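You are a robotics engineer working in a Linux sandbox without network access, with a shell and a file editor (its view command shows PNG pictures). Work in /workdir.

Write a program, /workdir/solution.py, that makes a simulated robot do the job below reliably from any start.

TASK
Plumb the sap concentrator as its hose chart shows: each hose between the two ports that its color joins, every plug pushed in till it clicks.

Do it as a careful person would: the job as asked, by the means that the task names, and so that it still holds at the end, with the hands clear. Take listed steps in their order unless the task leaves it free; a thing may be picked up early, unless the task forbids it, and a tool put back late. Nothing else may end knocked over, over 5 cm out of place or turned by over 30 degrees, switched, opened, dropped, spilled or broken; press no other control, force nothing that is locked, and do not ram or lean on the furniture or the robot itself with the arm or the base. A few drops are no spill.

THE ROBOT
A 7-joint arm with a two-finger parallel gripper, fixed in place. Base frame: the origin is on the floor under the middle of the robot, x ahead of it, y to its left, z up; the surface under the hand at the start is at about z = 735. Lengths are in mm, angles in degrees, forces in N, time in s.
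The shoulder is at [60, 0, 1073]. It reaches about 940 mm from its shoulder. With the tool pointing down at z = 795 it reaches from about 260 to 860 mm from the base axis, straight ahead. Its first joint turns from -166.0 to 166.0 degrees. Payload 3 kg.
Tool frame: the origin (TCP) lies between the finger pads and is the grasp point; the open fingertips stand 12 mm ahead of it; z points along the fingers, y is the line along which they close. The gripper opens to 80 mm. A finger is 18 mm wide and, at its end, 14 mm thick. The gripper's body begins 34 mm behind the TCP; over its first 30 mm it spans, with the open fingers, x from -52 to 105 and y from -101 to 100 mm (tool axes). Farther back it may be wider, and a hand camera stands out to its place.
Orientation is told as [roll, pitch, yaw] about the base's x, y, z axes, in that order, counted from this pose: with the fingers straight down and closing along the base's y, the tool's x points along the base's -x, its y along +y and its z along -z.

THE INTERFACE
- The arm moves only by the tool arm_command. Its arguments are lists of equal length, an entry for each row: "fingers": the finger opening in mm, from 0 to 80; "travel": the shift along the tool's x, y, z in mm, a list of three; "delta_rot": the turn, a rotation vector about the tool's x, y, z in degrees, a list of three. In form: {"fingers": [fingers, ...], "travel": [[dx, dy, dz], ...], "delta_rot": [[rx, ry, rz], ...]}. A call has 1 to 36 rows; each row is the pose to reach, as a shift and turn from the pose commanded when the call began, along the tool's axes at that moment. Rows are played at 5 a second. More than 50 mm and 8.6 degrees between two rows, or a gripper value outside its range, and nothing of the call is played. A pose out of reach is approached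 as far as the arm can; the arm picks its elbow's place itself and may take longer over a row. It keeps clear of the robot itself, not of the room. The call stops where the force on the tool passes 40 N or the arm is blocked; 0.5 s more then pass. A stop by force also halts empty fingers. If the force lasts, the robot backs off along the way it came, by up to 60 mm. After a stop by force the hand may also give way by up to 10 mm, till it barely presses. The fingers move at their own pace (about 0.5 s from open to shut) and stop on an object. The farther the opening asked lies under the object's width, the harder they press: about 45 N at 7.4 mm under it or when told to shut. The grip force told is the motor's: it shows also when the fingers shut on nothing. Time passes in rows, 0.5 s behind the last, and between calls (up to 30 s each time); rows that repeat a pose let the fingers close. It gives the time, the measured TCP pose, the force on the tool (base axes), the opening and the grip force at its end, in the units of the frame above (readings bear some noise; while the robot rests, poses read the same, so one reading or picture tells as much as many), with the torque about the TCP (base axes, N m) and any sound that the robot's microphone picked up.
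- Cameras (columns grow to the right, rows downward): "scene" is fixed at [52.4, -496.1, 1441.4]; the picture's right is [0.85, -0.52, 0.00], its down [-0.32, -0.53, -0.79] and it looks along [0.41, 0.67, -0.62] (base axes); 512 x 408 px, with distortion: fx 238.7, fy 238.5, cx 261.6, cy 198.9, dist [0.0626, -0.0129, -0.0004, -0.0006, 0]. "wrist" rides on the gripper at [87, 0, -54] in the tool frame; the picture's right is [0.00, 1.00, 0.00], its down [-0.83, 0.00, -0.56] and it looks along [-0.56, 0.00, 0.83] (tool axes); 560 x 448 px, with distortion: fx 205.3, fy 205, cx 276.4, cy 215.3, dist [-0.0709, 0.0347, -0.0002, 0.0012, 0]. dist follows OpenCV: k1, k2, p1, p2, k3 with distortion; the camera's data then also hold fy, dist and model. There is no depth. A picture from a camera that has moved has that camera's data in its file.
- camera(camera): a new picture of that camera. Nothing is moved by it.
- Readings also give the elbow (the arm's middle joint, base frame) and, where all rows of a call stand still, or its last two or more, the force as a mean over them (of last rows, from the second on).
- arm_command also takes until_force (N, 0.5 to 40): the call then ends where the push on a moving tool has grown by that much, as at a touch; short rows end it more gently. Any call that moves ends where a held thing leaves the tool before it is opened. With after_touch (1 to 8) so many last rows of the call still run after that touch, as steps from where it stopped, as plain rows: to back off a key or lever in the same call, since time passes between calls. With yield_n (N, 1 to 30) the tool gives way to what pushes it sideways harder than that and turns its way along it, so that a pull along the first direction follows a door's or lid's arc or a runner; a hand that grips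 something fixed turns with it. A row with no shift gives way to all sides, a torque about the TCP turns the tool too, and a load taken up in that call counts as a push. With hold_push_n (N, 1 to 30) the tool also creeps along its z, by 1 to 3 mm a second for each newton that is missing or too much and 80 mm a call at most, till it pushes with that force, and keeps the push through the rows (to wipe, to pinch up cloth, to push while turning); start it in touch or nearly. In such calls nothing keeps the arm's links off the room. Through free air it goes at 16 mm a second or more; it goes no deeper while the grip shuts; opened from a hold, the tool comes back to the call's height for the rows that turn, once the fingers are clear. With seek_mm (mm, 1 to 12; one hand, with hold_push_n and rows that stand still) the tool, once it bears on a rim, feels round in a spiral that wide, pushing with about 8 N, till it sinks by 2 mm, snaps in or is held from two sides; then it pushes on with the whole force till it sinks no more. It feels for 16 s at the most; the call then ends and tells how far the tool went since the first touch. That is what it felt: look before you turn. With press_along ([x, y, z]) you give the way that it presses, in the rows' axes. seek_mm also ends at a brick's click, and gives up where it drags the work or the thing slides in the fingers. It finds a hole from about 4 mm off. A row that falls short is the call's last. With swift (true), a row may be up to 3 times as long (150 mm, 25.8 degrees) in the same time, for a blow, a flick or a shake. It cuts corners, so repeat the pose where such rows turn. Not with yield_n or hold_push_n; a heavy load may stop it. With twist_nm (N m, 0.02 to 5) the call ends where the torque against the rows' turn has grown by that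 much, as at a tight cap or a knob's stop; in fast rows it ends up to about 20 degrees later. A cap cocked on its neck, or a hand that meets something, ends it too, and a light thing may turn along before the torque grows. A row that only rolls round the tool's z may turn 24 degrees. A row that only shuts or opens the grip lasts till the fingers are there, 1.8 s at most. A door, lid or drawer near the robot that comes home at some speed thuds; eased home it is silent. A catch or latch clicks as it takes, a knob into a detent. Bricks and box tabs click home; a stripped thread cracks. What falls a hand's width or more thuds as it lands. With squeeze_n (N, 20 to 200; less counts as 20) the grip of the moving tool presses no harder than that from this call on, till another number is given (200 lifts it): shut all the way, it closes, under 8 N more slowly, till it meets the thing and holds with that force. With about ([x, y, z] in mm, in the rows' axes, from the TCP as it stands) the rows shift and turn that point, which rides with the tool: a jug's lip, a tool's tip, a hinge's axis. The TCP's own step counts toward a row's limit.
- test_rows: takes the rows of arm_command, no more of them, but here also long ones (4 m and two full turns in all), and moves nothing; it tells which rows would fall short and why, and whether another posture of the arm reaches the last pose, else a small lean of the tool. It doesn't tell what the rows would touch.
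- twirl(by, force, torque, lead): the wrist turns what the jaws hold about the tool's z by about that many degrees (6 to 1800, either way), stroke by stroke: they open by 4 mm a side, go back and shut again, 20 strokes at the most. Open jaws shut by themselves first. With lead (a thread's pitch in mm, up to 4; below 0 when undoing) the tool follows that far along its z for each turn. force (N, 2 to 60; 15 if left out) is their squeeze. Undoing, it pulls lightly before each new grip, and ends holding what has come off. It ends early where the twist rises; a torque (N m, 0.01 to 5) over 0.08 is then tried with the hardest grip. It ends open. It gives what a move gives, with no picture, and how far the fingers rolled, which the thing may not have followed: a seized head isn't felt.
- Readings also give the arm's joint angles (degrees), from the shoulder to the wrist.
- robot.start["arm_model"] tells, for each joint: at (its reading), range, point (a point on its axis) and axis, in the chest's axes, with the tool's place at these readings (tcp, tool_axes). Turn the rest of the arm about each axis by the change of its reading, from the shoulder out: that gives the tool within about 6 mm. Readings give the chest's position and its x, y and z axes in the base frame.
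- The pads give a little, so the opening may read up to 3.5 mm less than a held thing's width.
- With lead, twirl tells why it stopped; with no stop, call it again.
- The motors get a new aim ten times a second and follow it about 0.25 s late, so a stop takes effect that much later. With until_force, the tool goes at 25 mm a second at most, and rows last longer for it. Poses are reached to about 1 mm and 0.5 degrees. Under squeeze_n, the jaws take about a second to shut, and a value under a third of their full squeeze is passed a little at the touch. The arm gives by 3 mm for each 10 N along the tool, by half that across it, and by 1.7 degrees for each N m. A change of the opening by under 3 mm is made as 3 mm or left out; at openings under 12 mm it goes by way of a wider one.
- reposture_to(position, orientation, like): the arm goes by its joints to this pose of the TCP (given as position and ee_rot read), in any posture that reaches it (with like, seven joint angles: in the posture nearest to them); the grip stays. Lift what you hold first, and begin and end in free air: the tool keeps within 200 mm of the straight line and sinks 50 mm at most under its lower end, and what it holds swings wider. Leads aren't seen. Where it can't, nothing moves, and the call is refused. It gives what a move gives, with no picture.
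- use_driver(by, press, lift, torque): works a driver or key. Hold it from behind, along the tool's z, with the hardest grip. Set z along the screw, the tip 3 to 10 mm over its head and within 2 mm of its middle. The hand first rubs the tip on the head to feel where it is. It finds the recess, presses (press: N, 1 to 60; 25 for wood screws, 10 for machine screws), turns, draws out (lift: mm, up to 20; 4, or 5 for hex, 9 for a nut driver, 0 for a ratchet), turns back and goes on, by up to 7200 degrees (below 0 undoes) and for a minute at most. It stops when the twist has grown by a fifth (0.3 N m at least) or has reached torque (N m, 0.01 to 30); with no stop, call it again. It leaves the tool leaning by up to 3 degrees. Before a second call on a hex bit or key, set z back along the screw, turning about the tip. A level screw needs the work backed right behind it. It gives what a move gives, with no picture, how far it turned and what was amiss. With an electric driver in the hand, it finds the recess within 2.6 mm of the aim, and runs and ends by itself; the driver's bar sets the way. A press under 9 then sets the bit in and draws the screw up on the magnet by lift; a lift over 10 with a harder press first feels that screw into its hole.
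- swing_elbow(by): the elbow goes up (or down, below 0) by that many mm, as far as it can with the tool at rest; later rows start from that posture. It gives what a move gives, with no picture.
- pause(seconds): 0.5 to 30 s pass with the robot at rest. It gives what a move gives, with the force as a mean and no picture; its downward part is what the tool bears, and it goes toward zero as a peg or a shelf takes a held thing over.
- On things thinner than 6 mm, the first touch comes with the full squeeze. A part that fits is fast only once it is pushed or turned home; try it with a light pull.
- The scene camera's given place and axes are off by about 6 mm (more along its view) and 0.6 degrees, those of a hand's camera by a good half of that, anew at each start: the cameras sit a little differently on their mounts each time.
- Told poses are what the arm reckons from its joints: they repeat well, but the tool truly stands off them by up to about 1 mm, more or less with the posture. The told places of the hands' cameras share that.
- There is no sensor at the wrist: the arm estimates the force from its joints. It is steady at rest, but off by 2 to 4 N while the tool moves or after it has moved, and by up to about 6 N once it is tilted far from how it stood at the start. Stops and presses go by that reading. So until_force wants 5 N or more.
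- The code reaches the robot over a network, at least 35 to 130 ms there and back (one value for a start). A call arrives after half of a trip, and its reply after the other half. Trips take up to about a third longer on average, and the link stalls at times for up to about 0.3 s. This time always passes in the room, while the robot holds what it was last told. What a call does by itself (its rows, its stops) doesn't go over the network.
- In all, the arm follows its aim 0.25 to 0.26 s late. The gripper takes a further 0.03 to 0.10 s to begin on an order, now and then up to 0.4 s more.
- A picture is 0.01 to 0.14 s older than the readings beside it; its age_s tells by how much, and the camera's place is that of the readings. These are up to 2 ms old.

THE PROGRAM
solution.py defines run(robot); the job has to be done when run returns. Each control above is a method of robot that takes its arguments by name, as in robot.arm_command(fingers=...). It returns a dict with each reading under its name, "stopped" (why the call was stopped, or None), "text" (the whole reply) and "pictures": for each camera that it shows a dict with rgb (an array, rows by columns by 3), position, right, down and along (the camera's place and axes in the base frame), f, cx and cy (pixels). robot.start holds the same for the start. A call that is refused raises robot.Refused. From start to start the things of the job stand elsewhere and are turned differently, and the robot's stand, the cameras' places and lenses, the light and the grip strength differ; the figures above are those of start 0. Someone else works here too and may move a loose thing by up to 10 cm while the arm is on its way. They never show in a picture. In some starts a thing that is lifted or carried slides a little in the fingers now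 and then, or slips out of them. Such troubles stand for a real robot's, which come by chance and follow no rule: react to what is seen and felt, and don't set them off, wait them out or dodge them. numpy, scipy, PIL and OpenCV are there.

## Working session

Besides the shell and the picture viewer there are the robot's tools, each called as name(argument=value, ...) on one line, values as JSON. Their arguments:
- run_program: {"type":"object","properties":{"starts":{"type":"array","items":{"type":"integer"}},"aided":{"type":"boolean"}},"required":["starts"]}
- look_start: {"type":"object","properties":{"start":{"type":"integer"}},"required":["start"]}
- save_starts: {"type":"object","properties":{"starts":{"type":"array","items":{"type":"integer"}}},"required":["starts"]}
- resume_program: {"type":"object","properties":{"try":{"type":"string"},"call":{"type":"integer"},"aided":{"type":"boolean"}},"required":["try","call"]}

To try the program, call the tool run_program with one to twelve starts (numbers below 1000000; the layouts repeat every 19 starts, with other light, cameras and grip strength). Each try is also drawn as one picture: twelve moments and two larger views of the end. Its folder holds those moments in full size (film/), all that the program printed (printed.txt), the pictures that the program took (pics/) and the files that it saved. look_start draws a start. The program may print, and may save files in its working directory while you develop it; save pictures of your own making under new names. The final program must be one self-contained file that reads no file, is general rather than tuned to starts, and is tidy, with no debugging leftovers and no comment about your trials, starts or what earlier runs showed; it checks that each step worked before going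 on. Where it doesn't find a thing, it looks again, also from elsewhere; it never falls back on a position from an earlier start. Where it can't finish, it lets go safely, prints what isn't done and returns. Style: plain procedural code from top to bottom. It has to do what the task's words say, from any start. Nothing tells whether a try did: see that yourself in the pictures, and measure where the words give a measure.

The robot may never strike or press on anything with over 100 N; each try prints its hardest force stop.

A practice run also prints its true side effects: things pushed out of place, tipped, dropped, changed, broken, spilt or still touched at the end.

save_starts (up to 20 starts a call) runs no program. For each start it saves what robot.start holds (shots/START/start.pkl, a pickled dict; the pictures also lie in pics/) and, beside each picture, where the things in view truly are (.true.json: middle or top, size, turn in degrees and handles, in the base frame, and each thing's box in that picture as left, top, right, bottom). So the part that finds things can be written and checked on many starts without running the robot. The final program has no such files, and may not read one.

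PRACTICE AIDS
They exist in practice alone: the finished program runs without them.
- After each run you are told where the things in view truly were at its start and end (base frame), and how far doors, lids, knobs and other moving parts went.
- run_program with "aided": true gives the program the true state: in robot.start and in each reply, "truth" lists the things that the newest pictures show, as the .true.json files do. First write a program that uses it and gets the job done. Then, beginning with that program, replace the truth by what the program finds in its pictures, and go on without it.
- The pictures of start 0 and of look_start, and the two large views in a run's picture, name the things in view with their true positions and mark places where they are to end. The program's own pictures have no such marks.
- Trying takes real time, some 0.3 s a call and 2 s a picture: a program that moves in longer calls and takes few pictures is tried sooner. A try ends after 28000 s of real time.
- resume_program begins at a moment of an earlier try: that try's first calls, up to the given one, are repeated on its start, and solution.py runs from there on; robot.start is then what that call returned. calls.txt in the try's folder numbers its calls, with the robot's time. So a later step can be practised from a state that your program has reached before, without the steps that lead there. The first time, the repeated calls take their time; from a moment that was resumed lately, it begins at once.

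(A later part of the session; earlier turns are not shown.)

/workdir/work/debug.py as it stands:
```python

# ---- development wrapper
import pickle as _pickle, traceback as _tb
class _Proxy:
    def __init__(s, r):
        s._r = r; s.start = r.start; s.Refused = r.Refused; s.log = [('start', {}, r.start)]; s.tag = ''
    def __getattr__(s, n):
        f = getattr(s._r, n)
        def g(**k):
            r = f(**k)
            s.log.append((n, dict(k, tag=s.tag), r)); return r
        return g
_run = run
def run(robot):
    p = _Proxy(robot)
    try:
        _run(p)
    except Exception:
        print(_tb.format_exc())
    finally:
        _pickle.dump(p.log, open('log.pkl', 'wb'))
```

```bash
cd /workdir; ls; wc -l work/src/*.py; cat work/mk.sh; cp -r work/src work/bak/src_032
```

```text
pics
runs
shots
solution.py
start0
work
   59 work/src/00_head.py
  108 work/src/10_motion.py
   60 work/src/20_camera.py
  111 work/src/30_panel.py
  165 work/src/40_plugs.py
   73 work/src/50_survey.py
  268 work/src/60_hand.py
  219 work/src/70_loose.py
  150 work/src/80_job.py
 1213 total
#!/bin/bash
cd /workdir; cat work/src/*.py work/dev.py "$@" work/debug.py > solution.py; python3 -c "import ast;ast.parse(open('solution.py').read())"
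```

```bash
cd /workdir; cat work/src/00_head.py work/src/10_motion.py work/src/20_camera.py
```

```text
"""Plumb the sap concentrator as its hose chart shows.

Lengths are in mm, angles in degrees, forces in N. In the panel's frame u runs along the
row of ports as the chart is read, and v leads away from the robot, toward the chart.
"""
from itertools import product
from types import SimpleNamespace

import cv2
import numpy as np
from scipy.ndimage import gaussian_filter1d
from scipy.optimize import least_squares
from scipy.spatial.transform import Rotation

UP = np.array([0.0, 0.0, 1.0])
TOOL_DOWN = np.diag([-1.0, 1.0, -1.0])

TABLE_Z = 735.0
PANEL_HEIGHT = 26.0
PORT_U = np.array([-263, -201, -147, -85, -31, 31, 85, 139, 201, 263], float)
RING_RADII = (4.8, 10.0)
LABEL_V = -55.0
CHART_ROW = (460.0, 210.0)
CHART_LEAN = 15.0
COLOURS = ("white", "yellow", "green", "blue", "red")
REST_SIZE = (624.0, 36.0)
SLOT_U = np.array([-292, -220, -164, -92, -36, 36, 92, 164, 220, 292], float)

# A plug's frame has its origin at the foot of the body, z up the body and y along the hose barb.
# Each part is a cylinder: start, end, radius and how its ends look.
PLUG_BODY = (np.array([0.0, 0.0, 0.0]), np.array([0.0, 0.0, 30.0]), 8.5, "flat")
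PLUG_BARB = (np.array([0.0, 9.0, 12.0]), np.array([0.0, 25.0, 12.0]), 4.0, "hidden")
HOSE_END = (np.array([0.0, 25.0, 12.0]), np.array([0.0, 41.0, 12.0]), 3.6, "hidden")
PLUG_PIN = (np.array([0.0, 0.0, 0.0]), np.array([0.0, 0.0, -16.3]), 3.7, "round")
PIN_LENGTH = 20.0
HOSE_LENGTH = 320.0
# What shows of a plug between the fingers.
HELD_BODY = (np.array([0.0, 0.0, 0.5]), np.array([0.0, 0.0, 28.7]), 8.1, "flat")
HELD_PIN = (np.array([0.0, 0.0, -7.0]), np.array([0.0, 0.0, -15.5]), 3.4, "round")

# How the tool stands to an upright plug: camera opposite the barb, fingers on the flats beside it.
HOLD = np.array([[0.0, -1.0, 0.0], [-1.0, 0.0, 0.0], [0.0, 0.0, -1.0]])
GRIP_HEIGHT = 21.0
TRAVEL_HEIGHT = 85.0
OPENING = 31.0
AJAR = 21.0
WRIST_LIMIT = 158.0
# Hoses leave their ports slanting this much toward the slots already emptied, off the plugs still to be taken.
HOSE_SLANT = 38.0
# The line along the panel's top where a loose plug is easiest to take.
LANDING_V = -22.0

# Poses from which the work area is looked over: u, v, height above the panel, yaw and pitch.
LOOKOUTS = ((0, 65, 240, 0, 25), (310, 80, 160, 0, 12), (140, 40, 100, -40, 0),
            (0, 70, 100, 0, 0), (-140, 40, 100, 40, 0), (-310, 80, 160, 0, 12))
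CHART_VIEWS = ((0, 20, 420, 0, -20), (0, 60, 400, 0, -25), (-90, 20, 420, -12, -20), (90, 20, 420, 12, -20))
# Upright faces that a plug can be righted against: u, v, the height of their top edge and the bearing into them.
WALLS = ([(u, -68, 0, 90) for u in range(-270, 271, 30)]
         + [(side * 369, v, -6, 90 + side * 90) for side in (-1, 1) for v in range(-10, 171, 30)])
# ---------------------------------------------------------------- moving

def unit(vector):
    return vector / max(np.linalg.norm(vector), 1e-9)


def heading(degrees):
    return np.array([np.cos(np.radians(degrees)), np.sin(np.radians(degrees)), 0.0])


def bearing(vector):
    return np.degrees(np.arctan2(vector[1], vector[0]))


def wrap(degrees):
    return (degrees + 180.0) % 360.0 - 180.0


def turn(vector):
    return Rotation.from_rotvec(vector, degrees=True).as_matrix()


def turn_between(axes, other):
    return Rotation.from_matrix(axes.T @ other).as_rotvec(degrees=True)


def tool_axes(yaw, pitch=0.0, roll=0.0):
    return Rotation.from_euler("xyz", [roll, pitch, yaw], degrees=True).as_matrix() @ TOOL_DOWN


def wrist_angle(place, axes):
    """About how far the arm's last joint stands from the middle of its range at a pose."""
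    return wrap(bearing(place) - bearing(-axes[:, 0]) + 45)


def yaw_change(pose, other):
    return wrap(bearing(other[0]) - bearing(pose[0])) + wrist_angle(*pose) - wrist_angle(*other)


def take_reading(job, reply):
    job.reply = reply
    job.clicked = job.clicked or "snap" in str(reply.get("heard"))
    job.at = np.array(reply["position"], float)
    job.axes = tool_axes(*reply["ee_rot"][::-1])


def reset_aim(job):
    job.aim, job.aim_axes = job.at.copy(), job.axes.copy()


def follow(job, poses, **options):
    """Play a list of poses (place, axes) as rows. Returns False if the arm was stopped or fell short."""
    for first in range(0, len(poses), 36):
        rows = poses[first:first + 36]
        try:
            take_reading(job, job.robot.arm_command(
                fingers=[job.fingers] * len(rows),
                travel=[(job.aim_axes.T @ (place - job.aim)).tolist() for place, _ in rows],
                delta_rot=[turn_between(job.aim_axes, axes).tolist() for _, axes in rows], **options))
        except job.robot.Refused:
            job.note("REFUSED", True)
            return False
        if job.reply["stopped"] or "out of reach" in job.reply["text"]:
            reset_aim(job)
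            return False
        job.aim, job.aim_axes = rows[-1]
    return True


def straight(job, to, axes, step):
    shift, spin = to - job.aim, turn_between(job.aim_axes, axes)
    count = int(max(1, np.ceil(np.linalg.norm(shift) / step), np.ceil(np.linalg.norm(spin) / 7.5)))
    return [(job.aim + shift * part, job.aim_axes @ turn(spin * part)) for part in np.arange(1, count + 1) / count]


def move(job, to=None, axes=None, fingers=None, step=40.0, within=2.0, **options):
    """Go straight to a pose and trim what the reading is off by. Returns False if that failed."""
    to = job.aim if to is None else np.asarray(to, float)
    axes = job.aim_axes if axes is None else axes
    job.fingers = job.fingers if fingers is None else float(fingers)
    for _ in range(3):
        if not follow(job, straight(job, to, axes, step) + [(to, axes)], **options):
            return False
        twist = np.linalg.norm(turn_between(job.axes, axes))
        if np.linalg.norm(job.at - to) <= within and twist <= max(within / 3, 0.4):
            break
        reset_aim(job)
    return True


def stand(job, rows, fingers=None, **options):
    """Rows that stay in place: to work the fingers, or to push by force."""
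    job.fingers = job.fingers if fingers is None else float(fingers)
    follow(job, [(job.aim, job.aim_axes)] * rows, **options)
    if "hold_push_n" in options:
        reset_aim(job)


def repose(job, u, v, level, yaw, pitch):
    """Go to a pose over the panel with the elbow up, whatever posture the arm has drifted into."""
    to, yaw = on_panel(job.panel, u, v, level), job.panel.yaw + 90 + yaw
    like = [bearing(to), 10, 0, 120, 0, 50 + pitch, wrap(bearing(to) - yaw)]
    try:
        take_reading(job, job.robot.reposture_to(position=to.tolist(), orientation=[0, pitch, wrap(yaw)], like=like))
        reset_aim(job)
    except job.robot.Refused:
        move(job, to, tool_axes(yaw, pitch))

# ---------------------------------------------------------------- cameras

def view_of(picture, mount=np.zeros(6), gains=np.ones(3)):
    """A picture with its camera's pose, corrected for the mount's shift and turn and for the colour cast."""
    told = np.array([picture["right"], picture["down"], picture["along"]], float)
    rgb = np.rint(np.minimum(picture["rgb"] * gains, 255)).astype(np.uint8)
    return SimpleNamespace(
        picture=picture, rgb=rgb, layers={}, place=np.array(picture["position"]) + mount[:3] @ told,
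        axes=turn(mount[3:]) @ told, dist=np.array(picture["dist"], float),
        focal=np.array([picture["f"], picture["fy"]]), middle=np.array([picture["cx"], picture["cy"]]))


def look(job):
    return view_of(job.robot.camera(camera="wrist")["pictures"]["wrist"], job.mount, job.gains)


def project(view, points):
    local = (np.asarray(points, float) - view.place) @ view.axes.T
    depth = np.maximum(local[..., 2], 1e-3)
    x, y = local[..., 0] / depth, local[..., 1] / depth
    k1, k2, p1, p2, k3 = view.dist
    r2 = np.minimum(x * x + y * y, 4.0)
    gain = 1 + r2 * (k1 + r2 * (k2 + r2 * k3))
    flat = np.stack([x * gain + 2 * p1 * x * y + p2 * (r2 + 2 * x * x),
                     y * gain + 2 * p2 * x * y + p1 * (r2 + 2 * y * y)], -1)
    return np.where((r2 < 4.0)[..., None], flat * view.focal + view.middle, -1e4)


def in_sight(view, points):
    """Whether points fall into the part of the hand camera's picture that the hand leaves free."""
    pixels = project(view, points)
    return ((pixels > 3) & (pixels < [view.rgb.shape[1] - 4, 0.62 * len(view.rgb)])).all(-1)


def pixels_per_mm(view):
    return view.focal[0] / (view.place[2] - TABLE_Z - PANEL_HEIGHT)


def plane_grid(origin, across, along, half_across, half_along, step):
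    """Points on a plane: columns follow `across`, rows follow `along`."""
    columns = np.arange(-round(half_across / step), round(half_across / step) + 1) * step
    rows = np.arange(-round(half_along / step), round(half_along / step) + 1) * step
    return origin + columns[None, :, None] * across + rows[:, None, None] * along


def sample(view, grid, image=None):
    pixels = project(view, grid).astype(np.float32)
    return cv2.remap(view.rgb if image is None else image, pixels[..., 0], pixels[..., 1], cv2.INTER_LINEAR)


def colour_masks(rgb):
    hue, sat, val = np.moveaxis(cv2.cvtColor(rgb, cv2.COLOR_RGB2HSV).astype(int), -1, 0)
    hue, lit = 2 * hue, val > 50
    return {"red": lit & (sat > 130) & ((hue < 10) | (hue > 340)),
            "yellow": lit & (sat > 130) & (hue > 38) & (hue < 65),
            "green": lit & (sat > 100) & (hue > 95) & (hue < 160),
            "blue": lit & (sat > 120) & (hue > 200) & (hue < 240),
            "panel": (sat > 30) & (val < 170) & (hue > 100) & (hue < 190)}
```

```bash
cd /workdir; cat work/src/30_panel.py work/src/40_plugs.py work/src/50_survey.py
```

```text
# ---------------------------------------------------------------- the port panel

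def guess_panel(views, ruled_out):
    """Roughly where the port row is: a green strip within reach, with coloured hoses behind it."""
    step = 5.0
    grid = plane_grid((TABLE_Z + 20) * UP, heading(0), heading(90), 1000, 1000, step)
    size, mid = len(grid), len(grid) // 2
    within_reach = (grid[..., 1] > 250) & (np.abs(grid[..., 0]) < 400) & (np.hypot(np.abs(grid[..., 0]) + PORT_U[-1], grid[..., 1]) < 800)
    maps = {}
    for view in views:
        for name, mask in colour_masks(sample(view, grid)).items():
            maps[name] = np.maximum(maps.get(name, 0), mask.astype(np.float32))
    best = (-1.0, None, None)
    for yaw in range(-180, 180, 4):
        matrix = cv2.getRotationMatrix2D((mid, mid), yaw, 1)
        turned = {name: cv2.warpAffine(mask, matrix, (size, size)) for name, mask in maps.items()}
        score = 2 * np.roll(cv2.blur(turned["panel"], (116, 12)), 4, 0)
        for name, u in (("yellow", -128), ("green", 0), ("blue", 128), ("red", 256)):
            share = np.roll(cv2.blur(turned[name], (20, 24)), (-24, -round(u / step)), (0, 1))
            score += np.minimum(share / 0.1, 1) * (share < 0.6)
        places = grid[within_reach] @ turn(yaw * UP).T + (PANEL_HEIGHT - 20) * UP
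        score = score[within_reach]
        for panel in ruled_out:
            score *= np.linalg.norm(places - panel.middle, axis=1) + 4 * abs(wrap(yaw - panel.yaw)) > 100
        if score.max() > best[0]:
            best = (score.max(), places[score.argmax()], float(yaw))
    return panel_at(*best[1:])


def panel_at(middle, yaw):
    u, v = heading(yaw), heading(yaw + 90)
    return SimpleNamespace(middle=middle, yaw=yaw, u=u, v=v, ports=middle + PORT_U[:, None] * u)


def on_panel(panel, u, v, height):
    return panel.middle + u * panel.u + v * panel.v + height * UP


def ring_match(view, grid, step):
    """How much each place of a level grid looks like a port's ring, with the places."""
    half = round(13 / step)
    radius = np.hypot(*np.mgrid[-half:half + 1, -half:half + 1]) * step
    ring = ((radius > RING_RADII[0]) & (radius < RING_RADII[1])).astype(np.float32)
    grey = sample(view, grid, view.rgb.mean(2).astype(np.float32))
    match = cv2.matchTemplate(grey, cv2.GaussianBlur(ring, (0, 0), max(0.8, 0.7 / step)), cv2.TM_CCOEFF_NORMED)
    return np.nan_to_num(match), grid[half:-half, half:-half]


def find_port_row(view, guess):
    """The row of ten rings near a guess, or None."""
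    step = 1.5
    match, places = ring_match(view, plane_grid(guess.middle, guess.u, guess.v, 440, 180, step), step)
    match = cv2.GaussianBlur(cv2.dilate(np.clip(match, 0, 1) ** 2, np.ones((3, 3))), (0, 0), 1)
    best = (0.0, None, None)
    for scale in np.arange(0.96, 1.041, 0.01):
        for skew in np.arange(-20, 20.1, 0.5):
            shifts = np.rint(scale * PORT_U[:, None] * heading(skew)[1::-1] / step).astype(int)
            score = sum(np.roll(match, tuple(-shift), (0, 1)) for shift in shifts) / len(shifts)
            if score.max() > best[0]:
                best = (score.max(), places[np.unravel_index(score.argmax(), score.shape)], guess.yaw + skew)
    return panel_at(*best[1:]) if best[0] > 0.3 else None


def peak_offset(before, peak, after):
    return (before - after) / (2 * min(before + after - 2 * peak, -1e-9))


def find_ring(view, near, reach):
    """The middle of the ring within `reach` of a place, or None."""
    step = 0.5
    match, places = ring_match(view, plane_grid(near, heading(0), heading(90), 13 + reach, 13 + reach, step), step)
    row, column = np.unravel_index(match.argmax(), match.shape)
    if match.max() < 0.85 or min(row, column) == 0 or max(row, column) == len(match) - 1:
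        return None
    return places[row, column] + step * np.array([peak_offset(*match[row, column - 1:column + 2]),
                                                  peak_offset(*match[row - 1:row + 2, column]), 0])


def calibrate(job, pictures):
    """Fit the panel's pose and the hand camera's mount to the rings seen from several sides."""
    fit = np.r_[job.mount, job.panel.middle, job.panel.yaw]
    for reach in (12, 4):
        seen = []
        for picture in pictures:
            view = view_of(picture, fit[:6])
            rings = {k: find_ring(view, port, reach) for k, port in enumerate(panel_at(fit[6:9], fit[9]).ports)}
            found = [k for k in rings if rings[k] is not None]
            if found:
                seen.append((picture, found, project(view, [rings[k] for k in found])))
        if len(seen) < 3:
            return False

        def misfit(x):
            ports = panel_at(x[6:9], x[9]).ports
            errors = [(project(view_of(picture, x[:6]), ports[found]) - pixels).ravel() for picture, found, pixels in seen]
            return np.concatenate(errors + [x[:3] / 10, x[3:6], [(x[8] - TABLE_Z - PANEL_HEIGHT) / 1.5]])

        result = least_squares(misfit, fit, loss="soft_l1", f_scale=0.4)
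        fit = result.x
    job.mount, job.panel = fit[:6], panel_at(fit[6:9], fit[9])
    return len(result.fun) > 40 and np.median(np.abs(result.fun)) < 0.5


def white_balance(views, panel):
    """The gain for each colour channel that makes the panel's label strip white."""
    strip = plane_grid(on_panel(panel, 0, LABEL_V, 0), panel.u, panel.v, PORT_U[-1], 9, 2.0)
    pixels = np.vstack([sample(view, strip)[in_sight(view, strip)] for view in views]).astype(float)
    pixels = pixels[pixels.max(1) < 245]
    white = np.median(pixels[pixels.sum(1) >= np.percentile(pixels.sum(1), 70)], 0)
    return np.clip(white.max() / white, 1.0, 1.5)


# ---------------------------------------------------------------- seeing plugs

def ramp(value, low, high):
    return np.clip((value - low) / (high - low), 0, 1)


def shades(rgb):
    """Blueness, redness and brightness as logarithms, which shadows change little."""
    red, green, blue = np.moveaxis(np.log(cv2.GaussianBlur(rgb.astype(np.float32), (0, 0), 0.6) + 4), -1, 0)
    return blue - (red + green) / 2, red - green, (red + green + blue) / 3


def tint(rgb, colour):
    """How surely each pixel has a colour, from 0 to 1."""
    blue, red, light = shades(rgb)
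    tests = {"red": [ramp(red + 0.55 * blue, 0.1, 0.45), ramp(red, 0.2, 0.6)],
             "yellow": [ramp(-blue - 1.5 * red, 0.15, 0.6), ramp(red, -0.2, 0.0)],
             "green": [ramp(-red - 0.8 * blue, 0.18, 0.5), ramp(-red, 0.05, 0.3)],
             "blue": [ramp(blue, 0.03, 0.35), ramp(-red, 0.0, 0.15)],
             "white": [ramp(-np.abs(blue + 0.05), -0.4, -0.2), ramp(-np.abs(red), -0.2, -0.1), ramp(light, 3.6, 4.2)],
             "brass": [ramp(-blue, 0.45, 1.0), ramp(-blue - 1.5 * red, 0.1, 0.4), ramp(red, -0.1, 0.05)]}
    return np.min(tests[colour] + [ramp(light, 2.4, 3.0)], 0).astype(np.float32)


def evidence(view, colour):
    """Layers for fitting a part: its colour, then what has to change across its outline."""
    if colour not in view.layers:
        own = tint(view.rgb, colour)
        blue, red, light = shades(view.rgb)
        view.layers[colour] = np.dstack([own, blue / 0.25, red / 0.2, light / 0.9] if colour == "white" else [own, own])
    return view.layers[colour]


def outline(eye, start, end, radius, ends):
    """Points on the silhouettes of cylinders, in pairs that face each other.

    Each comes with its outward normal, which is as long as the piece of outline that the point stands for.
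    """
    length = np.linalg.norm(end[0] - start[0])
    axis, sight, count = (end - start) / length, (start + end) / 2 - eye, int(length / 4)
    sight /= np.linalg.norm(sight, axis=-1, keepdims=True)
    broadside = np.cross(axis, sight) + 1e-9
    side = broadside / np.linalg.norm(broadside, axis=-1, keepdims=True)
    onward = np.cross(sight, side)
    points = [start + (end - start) * (k + 0.5) / count + sign * radius * side for k in range(count) for sign in (1, -1)]
    normals = [broadside * length / count, -broadside * length / count] * count
    squash = 1.0 if ends == "round" else np.abs((axis * sight).sum(-1, keepdims=True))
    for cap, sign in {"flat": ((start, -1), (end, 1)), "round": ((end, 1),), "hidden": ()}[ends]:
        for angle in (15, 165, 45, 135, 75, 105):
            across, out, _ = heading(sign * angle)
            points.append(cap + radius * (across * side + out * squash * onward))
            normals.append(radius * np.pi / 6 * (across * squash * side + out * onward))
    return np.stack(points, 1), np.stack(normals, 1)


def part_score(view, layers, feet, axes, part, margin):
    """How well a part of a plug shows in a view, for many poses at once."""
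    start, end = feet + axes @ part[0], feet + axes @ part[1]
    points, normals = outline(view.place, start, end, *part[2:])
    weights = np.linalg.norm(normals, axis=-1)
    inner, outer = (sample(view, points + sign * margin * normals / weights[..., None], layers) for sign in (-1, 1))
    change = inner[..., 1:] - outer[..., 1:]
    edge = change[..., 0] if change.shape[-1] == 1 else np.tanh(1.5 * np.linalg.norm(change, axis=-1))
    core = sample(view, points / 2 + (start + end)[:, None] / 4, layers)[..., 0]
    support = inner[..., 0] * edge * (0.4 + 0.6 * core) * weights / weights.sum(1, keepdims=True)
    return 0.3 * support.sum(1) + 1.4 * np.minimum(support[:, ::2], support[:, 1::2]).sum(1)


def scorer(views, *parts):
    """A function that rates poses of a plug by how well some of its parts, each with a colour and a weight, fit the views."""
    def score(feet, axes, margin):
        return sum(weight * part_score(view, evidence(view, colour), feet, axes, part, margin)
                   for view in views for part, colour, weight in parts) / len(views)
    return score


def body_scorer(views, colour):
    return scorer(views, (PLUG_BODY, colour, 1.0))


def refine_plug(score, foot, axes, shift, spin, rounds=12, count=200):
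    """Climb to the best pose nearby, where shifts and turns of about these sizes are to be expected."""
    random = np.random.default_rng(0)
    mean, spread = np.zeros(6), np.eye(6)

    def poses(tries):
        turned = turn(tries[:, 3:] * spin) @ axes
        return foot + 12 * (axes[:, 2] - turned[:, :, 2]) + tries[:, :3] * shift, turned

    for margin in np.linspace(2.6, 1.2, rounds):
        tries = random.multivariate_normal(mean, spread, count)
        scores = score(*poses(tries), margin) - 0.005 * (tries ** 2).sum(1)
        best = tries[np.argsort(-scores)[:count // 8]]
        spread = 0.3 * spread + 0.7 * (best - mean).T @ (best - mean) / len(best)
        mean = best.mean(0)
    feet, turned = poses(mean[None])
    return SimpleNamespace(foot=feet[0], axes=turned[0], score=float(score(feet, turned, 1.5)[0]))


def pin_mask(view):
    """Where brass shows. The yellow hose is too long for a pin."""
    brass = tint(view.rgb, "brass")
    _, blobs, boxes, _ = cv2.connectedComponentsWithStats((brass > 0.4).astype(np.uint8))
    long = np.hypot(boxes[:, 2], boxes[:, 3]) > 45 * pixels_per_mm(view)
    return brass * ~cv2.dilate((long[blobs] & (blobs > 0)).astype(np.uint8), np.ones((5, 5))).astype(bool)


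def pale_body_mask(view):
    """Where something white is about as thick as a plug."""
    discs = [cv2.getStructuringElement(cv2.MORPH_ELLIPSE, (2 * round(radius * pixels_per_mm(view)) + 1,) * 2) for radius in (5, 13)]
    thick, too_thick = (cv2.morphologyEx(shades(view.rgb)[2], cv2.MORPH_OPEN, disc) for disc in discs)
    return tint(view.rgb, "white") * ramp(thick - too_thick, 0.05, 0.4)


def landmarks(colour):
    """What gives a loose plug away, the surest first: how to mask it, how large it is and how high on the plug."""
    if colour == "white":
        return [SimpleNamespace(mask=pin_mask, size=2.7, level=-10.0), SimpleNamespace(mask=pale_body_mask, size=4.7, level=15.0)]
    return [SimpleNamespace(mask=lambda view: tint(view.rgb, colour), size=4.7, level=15.0)]


def likely_places(views, landmark, grid, taken, apart, count):
    """The places of a grid where the views agree best on a landmark, away from the plugs at `taken`."""
    votes = []
    for view in views:
        blur = landmark.size * view.focal[0] / (view.place[2] - TABLE_Z)
        vote = sample(view, grid, cv2.GaussianBlur(landmark.mask(view), (0, 0), blur))
        votes.append(np.where(in_sight(view, grid), vote, np.nan).ravel())
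    seen = np.isfinite(votes).sum(0)
    votes = np.nan_to_num(np.sort(votes, 0))
    agreement = (seen > 1) * (votes[0] + votes[1] + 2 * votes.sum(0) / np.maximum(seen, 1)) / 4
    places, chosen = grid.reshape(-1, 3), []
    for foot in taken:
        agreement[np.linalg.norm(places - foot - 15 * UP, axis=1) < 20] = 0
    while len(chosen) < count and agreement.max() > 0.1:
        chosen.append(places[agreement.argmax()])
        agreement[np.linalg.norm(places - chosen[-1], axis=1) < apart] = 0
    return chosen


def find_barb(views, colour, plug):
    """Turn a fitted plug about its own axis till its barb and the end of its hose fit too. Returns how well they do."""
    choices = plug.axes @ turn(np.outer(np.arange(0, 360, 3), UP))
    scores = scorer(views, (PLUG_BARB, colour, 0.65), (HOSE_END, colour, 0.35))(np.tile(plug.foot, (len(choices), 1)), choices, 1.5)
    scores = gaussian_filter1d(scores, 1.5, mode="wrap")
    plug.axes = choices[scores.argmax()]
    return scores.max()


def search_plug(views, colour, landmark, grid, taken):
    """The best pose of a plug anywhere on a grid of places, however it lies, or None."""
    score = scorer(views, (PLUG_BODY, colour, 0.6), (PLUG_PIN, "brass", 0.4))
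    anchor = landmark.level * UP
    turns = Rotation.random(500, random_state=0).as_matrix()
    starts, rough = [], []
    for place in likely_places(views, landmark, grid, taken, 5, 50):
        scores = score(place - turns @ anchor, turns, 3.0)
        starts += [(scores[k], place - turns[k] @ anchor, turns[k]) for k in np.argsort(-scores)[:2]]
    for _, foot, axes in sorted(starts, key=lambda start: -start[0])[:16]:
        plug = refine_plug(score, foot, axes, (3, 3, 3), (12, 12, 12), rounds=6)
        rough += [plug, refine_plug(score, plug.foot + plug.axes @ PLUG_BODY[1], plug.axes * [-1, 1, -1], (2, 2, 2), (6, 6, 6), rounds=3)]
    found = [refine_plug(score, plug.foot, plug.axes, (2, 2, 2), (8, 8, 8)) for plug in sorted(rough, key=lambda plug: -plug.score)[:6]]
    return max(found, key=lambda plug: plug.score + 0.25 * find_barb(views, colour, plug), default=None)


# ---------------------------------------------------------------- the chart and the hose rest

def read_chart(view, panel):
    """The two ports of each colour, from the dots on the chart's dark band, or None."""
    step = 2.0
    upward = np.cos(np.radians(CHART_LEAN)) * UP + np.sin(np.radians(CHART_LEAN)) * panel.v
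    grid = plane_grid(on_panel(panel, 0, *CHART_ROW), panel.u, upward, 340, 60, step)
    light = sample(view, grid, shades(view.rgb)[2])
    bright = ramp(light - np.percentile(light, 85), -0.7, -0.15)
    dots = np.array([sample(view, grid, tint(view.rgb, colour)) * (bright if colour == "white" else 1)
                     for colour in COLOURS] + [bright], np.float32)
    dots = np.array([cv2.GaussianBlur(layer, (0, 0), 1.5) for layer in dots])
    beside = (np.roll(dots[-1], 11, 1) + np.roll(dots[-1], -11, 1)) / 2
    best = (-np.inf, None)
    for scale in np.arange(0.84, 1.04, 0.01):
        shifts = np.rint(scale * PORT_U / step).astype(int)
        row = np.array([np.roll(dots[:-1] - beside, -shift, 2) for shift in shifts])
        score = np.sort(row, 0)[-2:].sum((0, 1)) + row.max(1).sum(0)
        if score.max() > best[0]:
            best = (score.max(), row[(..., *np.unravel_index(score.argmax(), score.shape))])
    wiring = {colour: np.flatnonzero(best[1].argmax(1) == k).tolist() for k, colour in enumerate(COLOURS)}
    return wiring if all(len(ports) == 2 for ports in wiring.values()) and best[1].max(1).min() > 0 else None


def find_rest(views, panel):
    """The wooden bar that holds the plugs, or None."""
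    step = 2.0
    length, width = np.rint(np.array(REST_SIZE) / step).astype(int)
    bar = np.pad(np.ones((width + 2, length), np.float32), 10)
    bar = bar / bar.sum() - (1 - bar) / (1 - bar).sum()
    middle = on_panel(panel, 0, 70, -PANEL_HEIGHT / 2)
    grid = plane_grid(middle, panel.u, panel.v, 500, 240, step)
    seen = np.array([in_sight(view, grid) for view in views])
    redness = np.array([sample(view, grid, shades(view.rgb)[1]) for view in views])
    redness = np.where(redness > 0.55, 0.15, np.clip(redness, 0, 0.35))
    redness = ((redness * seen).sum(0) / np.maximum(seen.sum(0), 1)).astype(np.float32)
    centre = np.array(redness.shape[::-1]) // 2
    best = (0.0, None, None)
    for skew in np.arange(-30, 30.1, 0.5):
        turned = cv2.warpAffine(redness, cv2.getRotationMatrix2D(centre.tolist(), skew, 1), redness.shape[::-1])
        _, score, _, corner = cv2.minMaxLoc(cv2.matchTemplate(turned, bar, cv2.TM_CCORR))
        if score > best[0]:
            best = (score, step * (corner + (np.array(bar.shape[::-1]) - 1) / 2 - centre), panel.yaw + skew)
    score, offset, yaw = best
    if score < 0.08:
        return None
    u, v = heading(yaw), heading(yaw + 90)
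    middle = middle + offset[0] * u + offset[1] * v + PANEL_HEIGHT / 2 * UP
    return SimpleNamespace(middle=middle, yaw=yaw, u=u, v=v)


def plugs_in_rest(views, rest):
    """The plugs that stand in the rest's slots. Their pattern also tells best where the rest ends."""
    step, reach = 2.0, 60
    grid = plane_grid(rest.middle, rest.u, rest.v, SLOT_U[-1] + step * reach, 4, step)
    feet, line = grid.reshape(-1, 3), grid[len(grid) // 2]
    axes = np.tile(turn(rest.yaw * UP), (len(feet), 1, 1))
    weights = np.array([in_sight(view, feet + 15 * UP) / np.linalg.norm(feet - view.place, axis=1) ** 4 for view in views])
    scores = np.array([[body_scorer([view], colour)(feet, axes, 2.5) for view in views] for colour in COLOURS])
    scores = ((scores * weights).sum(1) / np.maximum(weights.sum(0), 1e-15)).reshape(len(COLOURS), *grid.shape[:2]).max(1)
    slots = np.rint((SLOT_U - SLOT_U[0]) / step).astype(int)
    shift = max(range(2 * reach + 1), key=lambda k: scores[:, slots + k].max(0).sum() - 0.002 * abs(k - reach))
    rest.middle = line[slots + shift].mean(0)
    scores = cv2.dilate(scores, np.ones((1, 5)))
    return [SimpleNamespace(colour=COLOURS[scores[:, k].argmax()], foot=line[k], score=scores[:, k].max())
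            for k in slots + shift if scores[:, k].max() > 0.3]


def empty_ports(views, panel):
    """The ports whose whole ring and open hole show in some view."""
    return [k for k, port in enumerate(panel.ports) if any(find_ring(view, port, 4) is not None for view in views)]
```

```bash
cd /workdir; cat work/src/60_hand.py
```

```text
# ---------------------------------------------------------------- picking and plugging

def height(job, place):
    return place[2] - job.panel.middle[2]


def at_height(job, place, level):
    return np.r_[place[:2], job.panel.middle[2] + level]


def square_to_panel(job, yaw=0.0, pitch=0.0):
    return tool_axes(job.panel.yaw + 90 + yaw, pitch)


def in_panel_frame(job, places):
    offset = places - job.panel.middle
    return offset @ job.panel.u, offset @ job.panel.v


def usual_barb(job):
    return job.panel.yaw + 90 + job.way * HOSE_SLANT


def open_ports(job, colour):
    return [port for port in job.wiring[colour] if port not in job.connected]


def open_colours(job):
    return [colour for colour in COLOURS if open_ports(job, colour)]


def port_at(job, place):
    distances = np.linalg.norm(job.panel.ports - place, axis=1)
    return int(distances.argmin()) if distances.min() < 10 else None


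def holds_plug(job):
    return job.fingers == 0 and 12.5 < job.reply["width"] < 20


def guard(job):
    """A held plug is carried gently, in case its hose catches on something."""
    return {"until_force": 18} if holds_plug(job) else {}


def rise(job):
    return height(job, job.at) > TRAVEL_HEIGHT - 8 or move(job, at_height(job, job.at, TRAVEL_HEIGHT), step=25, within=5, **guard(job))


def travel(job, to, axes, fingers=None):
    """Cross over everything on the table, the wrist turning the way that its joint allows. Returns False if that failed."""
    if not rise(job):
        return False
    swing = yaw_change((job.aim, job.aim_axes), (to, axes))
    halfway = (job.aim + to) / 2, tool_axes(bearing(-job.aim_axes[:, 0]) + swing / 2)
    if abs(swing) > 150 and not move(job, *halfway, fingers, within=10, **guard(job)):
        return False
    return move(job, to, axes, fingers, **guard(job))


def let_go(job):
    stand(job, 3, OPENING)
    reset_aim(job)
    move(job, job.at - 35 * job.axes[:, 2], step=20, within=8)


def put_down(job):
    """Lay a plug that found no hole on the panel, and open the fingers."""
    if holds_plug(job):
        u = np.clip(in_panel_frame(job, job.at)[0], PORT_U[0], PORT_U[-1])
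        travel(job, on_panel(job.panel, u, LANDING_V, TRAVEL_HEIGHT), job.aim_axes)
        move(job, at_height(job, job.at, 15), step=10, until_force=7)
    let_go(job)


def look_from_above(job, place):
    """A picture with the camera over a place, the hand staying short of the pipes behind."""
    back = min(75.0, 170 - in_panel_frame(job, place)[1])
    travel(job, at_height(job, place + back * job.panel.v, TRAVEL_HEIGHT + 10), square_to_panel(job), OPENING)
    return look(job)


def fit_in_hole(views, colour, plug):
    """The pose of a plug in or on a hole, seen from several sides. It counts as seated unless raised fits clearly better."""
    score = body_scorer(views, colour)
    seated = refine_plug(score, plug.foot, plug.axes, (2, 2, 0.3), (1, 1, 0), rounds=8)
    raised = max((refine_plug(score, plug.foot + lift * UP, plug.axes, (3, 3, 3), (4, 4, 0), rounds=8) for lift in (10, 17)),
                 key=lambda fit: fit.score)
    return raised if raised.foot[2] > plug.foot[2] + 7 and raised.score > seated.score + 0.05 else seated


def visible_share(view, colour, plug):
    """How much of a plug's top shows in its own colour."""
    top = plane_grid(plug.foot + plug.axes @ PLUG_BODY[1], heading(0), heading(90), 5, 5, 1.0)
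    return (sample(view, top, tint(view.rgb, colour)) > 0.3).mean()


def approach_standing(job, colour, hole):
    """Measure a plug that stands in a hole and hover over it. Returns its pose, or None if it isn't there."""
    above = look_from_above(job, hole)
    plug = refine_plug(body_scorer([above], colour), hole, np.eye(3), (5, 5, 0.3), (1.5, 1.5, 0))
    share = visible_share(above, colour, plug)
    job.note(f"above {plug.score:.2f} {share:.2f}", share < 0.9)
    if share < (0.2 if port_at(job, hole) is None else 0.9) or plug.score < 0.2 * share:
        return None
    find_barb([above], colour, plug)
    travel(job, at_height(job, plug.foot, TRAVEL_HEIGHT - 5), upright_grasp(plug))
    if share < 0.9:
        job.snagged = True
        return plug
    aslant = look(job)
    plug = fit_in_hole([above, aslant], colour, plug)
    return plug if body_scorer([aslant], colour)(plug.foot[None], plug.axes[None], 2.0)[0] > 0.15 else None


def upright_grasp(plug):
    """The tool's axes for taking an upright plug by the flats beside its barb."""
    axes = turn((bearing(plug.axes[:, 1]) - 90) * UP) @ HOLD
    return axes if abs(wrist_angle(plug.foot, axes)) < WRIST_LIMIT else turn(180 * UP) @ axes


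def brush_off(job, top):
    """Sweep the shut fingers in just above a plug's top, so that no hose is left lying on it."""
    over, aside = top + 14.5 * UP, 30 * heading(usual_barb(job) - 90 * job.way)
    move(job, over + aside, fingers=3, within=0.6, until_force=12)
    move(job, over, within=0.6, until_force=12)
    stand(job, 3, OPENING)


def grip(job, to, axes, aside=np.zeros(3)):
    """Slide the open fingers down to a pose, last of all in from aside, and shut them. Returns whether they hold a plug."""
    lead = min(35.0, np.linalg.norm(job.at - to))
    move(job, to + aside - lead * axes[:, 2], axes, OPENING, step=20, within=0.6, until_force=15)
    if not move(job, to + aside, axes, step=15, within=1.5, until_force=9) and np.linalg.norm(job.at - to - aside) > 4:
        return False
    if aside.any():
        stand(job, 3, AJAR)
        move(job, job.aim - aside, until_force=9)
    stand(job, 4, 0)
    return holds_plug(job)


def draw_out(job):
    """Lift a held plug out of its hole, giving way sideways so that its pin doesn't bind."""
    drawn = move(job, job.at - 26 * job.axes[:, 2], step=9, within=12, yield_n=2)
    reset_aim(job)
    return drawn and holds_plug(job)


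def pick(job, colour, hole):
    """Take a standing plug out of a hole. Returns how it sits in the fingers (tool frame), or None."""
    job.standing = [plug for plug in job.standing if np.linalg.norm(plug.foot - hole) > 1]
    plug = approach_standing(job, colour, hole)
    if plug is None:
        job.note("not there", True)
        return None
    axes = upright_grasp(plug)
    job.note(f"pick {colour} s{plug.score:.2f} yaw {wrap(bearing(plug.axes[:, 1]) - 90 - job.panel.yaw):.0f} h{height(job, plug.foot):.0f}", height(job, plug.foot) > 2)
    if job.snagged:
        brush_off(job, plug.foot + plug.axes @ PLUG_BODY[1])
        job.snagged = False
    if grip(job, plug.foot + GRIP_HEIGHT * plug.axes[:, 2], axes):
        hold = SimpleNamespace(foot=(job.at[2] - plug.foot[2]) * UP, axes=axes.T @ turn((bearing(plug.axes[:, 1]) - 90) * UP), sure=True)
        if draw_out(job):
            return hold
    job.note("pick failed", True)
    let_go(job)
    return None


def plug_in_hand(job, colour, hold):
    """How the held plug sits in the fingers now. A picture doesn't tell how deep: that stays as given."""
    score = scorer([look(job)], (HELD_BODY, colour, 0.6), (HELD_PIN, "brass", 0.4))
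    return refine_plug(lambda feet, axes, margin: score(job.at + feet @ job.axes.T, job.axes @ axes, margin),
                       hold.foot, hold.axes, (4, 1.5, 0), (0.5, 2 if hold.sure else 7, 0))


def slant_of(axes):
    """How far the pin of a plug with these axes in the tool frame points off the fingers, toward the camera."""
    return np.degrees(np.arctan2(-axes[0, 2], -axes[2, 2]))


def tip_of(plug):
    return plug.foot - PIN_LENGTH * plug.axes[:, 2]


def pin_depth(job, hold):
    """How far the held plug's pin reaches below the top of the panel and the rest."""
    return -height(job, job.at + job.axes @ tip_of(hold))


def feel_depth(job, hold, spot, axes):
    """Touch a spot on the panel or the rest with the pin, and so correct how far the plug stands out of the fingers."""
    touch = spot - axes @ tip_of(hold)
    if not (move(job, touch + 22 * UP, axes, step=20, until_force=9) and follow(job, straight(job, touch - 12 * UP, axes, 1.5), until_force=6)):
        hold.foot = hold.foot - pin_depth(job, hold) * UP
    rise(job)


def downward(job):
    return (job.aim_axes.T @ -UP).tolist()


def find_hole(job, colour, hold, hole, axes):
    """Carry the held plug to a hole and feel its pin in. Returns whether it went in."""
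    job.clicked = False
    if not travel(job, at_height(job, hole, TRAVEL_HEIGHT), axes):
        job.note("snag", True)
        return False
    for side in (13, -13, 13, -13):
        if holds_plug(job) and not hold.sure:
            feel_depth(job, hold, hole + side * axes[:, 1], axes)
        if not holds_plug(job):
            break
        seen = plug_in_hand(job, colour, hold)
        job.note_held(colour, seen, hold.foot)
        slant = slant_of(seen.axes)
        plumb_axes = axes @ turn([0, -np.clip(slant - np.clip(slant, -4, 4), -12, 12), 0])
        touch = hole - plumb_axes @ tip_of(seen)
        move(job, touch + 20 * UP, plumb_axes, step=20, within=0.5)
        if move(job, touch + 3 * UP, step=10, within=0.5, until_force=7) and holds_plug(job):
            stand(job, 2, hold_push_n=10 if port_at(job, hole) is None else 30, seek_mm=4, press_along=downward(job))
            if job.clicked or pin_depth(job, seen) > PIN_LENGTH + 8:
                return job.clicked
            if "it sank" in job.reply["text"] or pin_depth(job, seen) > 4:
                return True
        job.note("missed", True)
        hold.sure = False
        reset_aim(job)
        rise(job)
    job.note("lost", True)
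    return False


def rock_in(job):
    """Push on while circling the plug's top a little, which frees a pin that binds."""
    arm, poses = height(job, job.at) + 4, []
    for tilt in [2.0 * heading(angle) for angle in range(0, 1080, 45)] + [np.zeros(3)]:
        axes = job.axes @ turn(tilt)
        poses.append((job.at + arm * (job.axes[:, 2] - axes[:, 2]), axes))
    follow(job, poses, hold_push_n=30, yield_n=2, press_along=downward(job))
    reset_aim(job)


def push_home(job):
    """Push a plug whose pin is in its port till it clicks. Returns whether it did."""
    for harder in (False, False, True):
        if job.clicked or not holds_plug(job):
            break
        if harder:
            follow(job, straight(job, job.aim - 18 * UP, job.aim_axes, 1.5))
        else:
            rock_in(job)
    return job.clicked


def plug_in(job, colour, hold, hole, axes):
    """Set the held plug into a slot, or push it home in a port, and let go. Returns False if its pin didn't get in."""
    if not find_hole(job, colour, hold, hole, axes):
        return False
    port = port_at(job, hole)
    if port is not None and push_home(job):
        job.connected.add(port)
    job.note(f"port {port} {job.clicked} d{pin_depth(job, hold):.1f}", not job.clicked and port is not None)
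    let_go(job)
    return True
```

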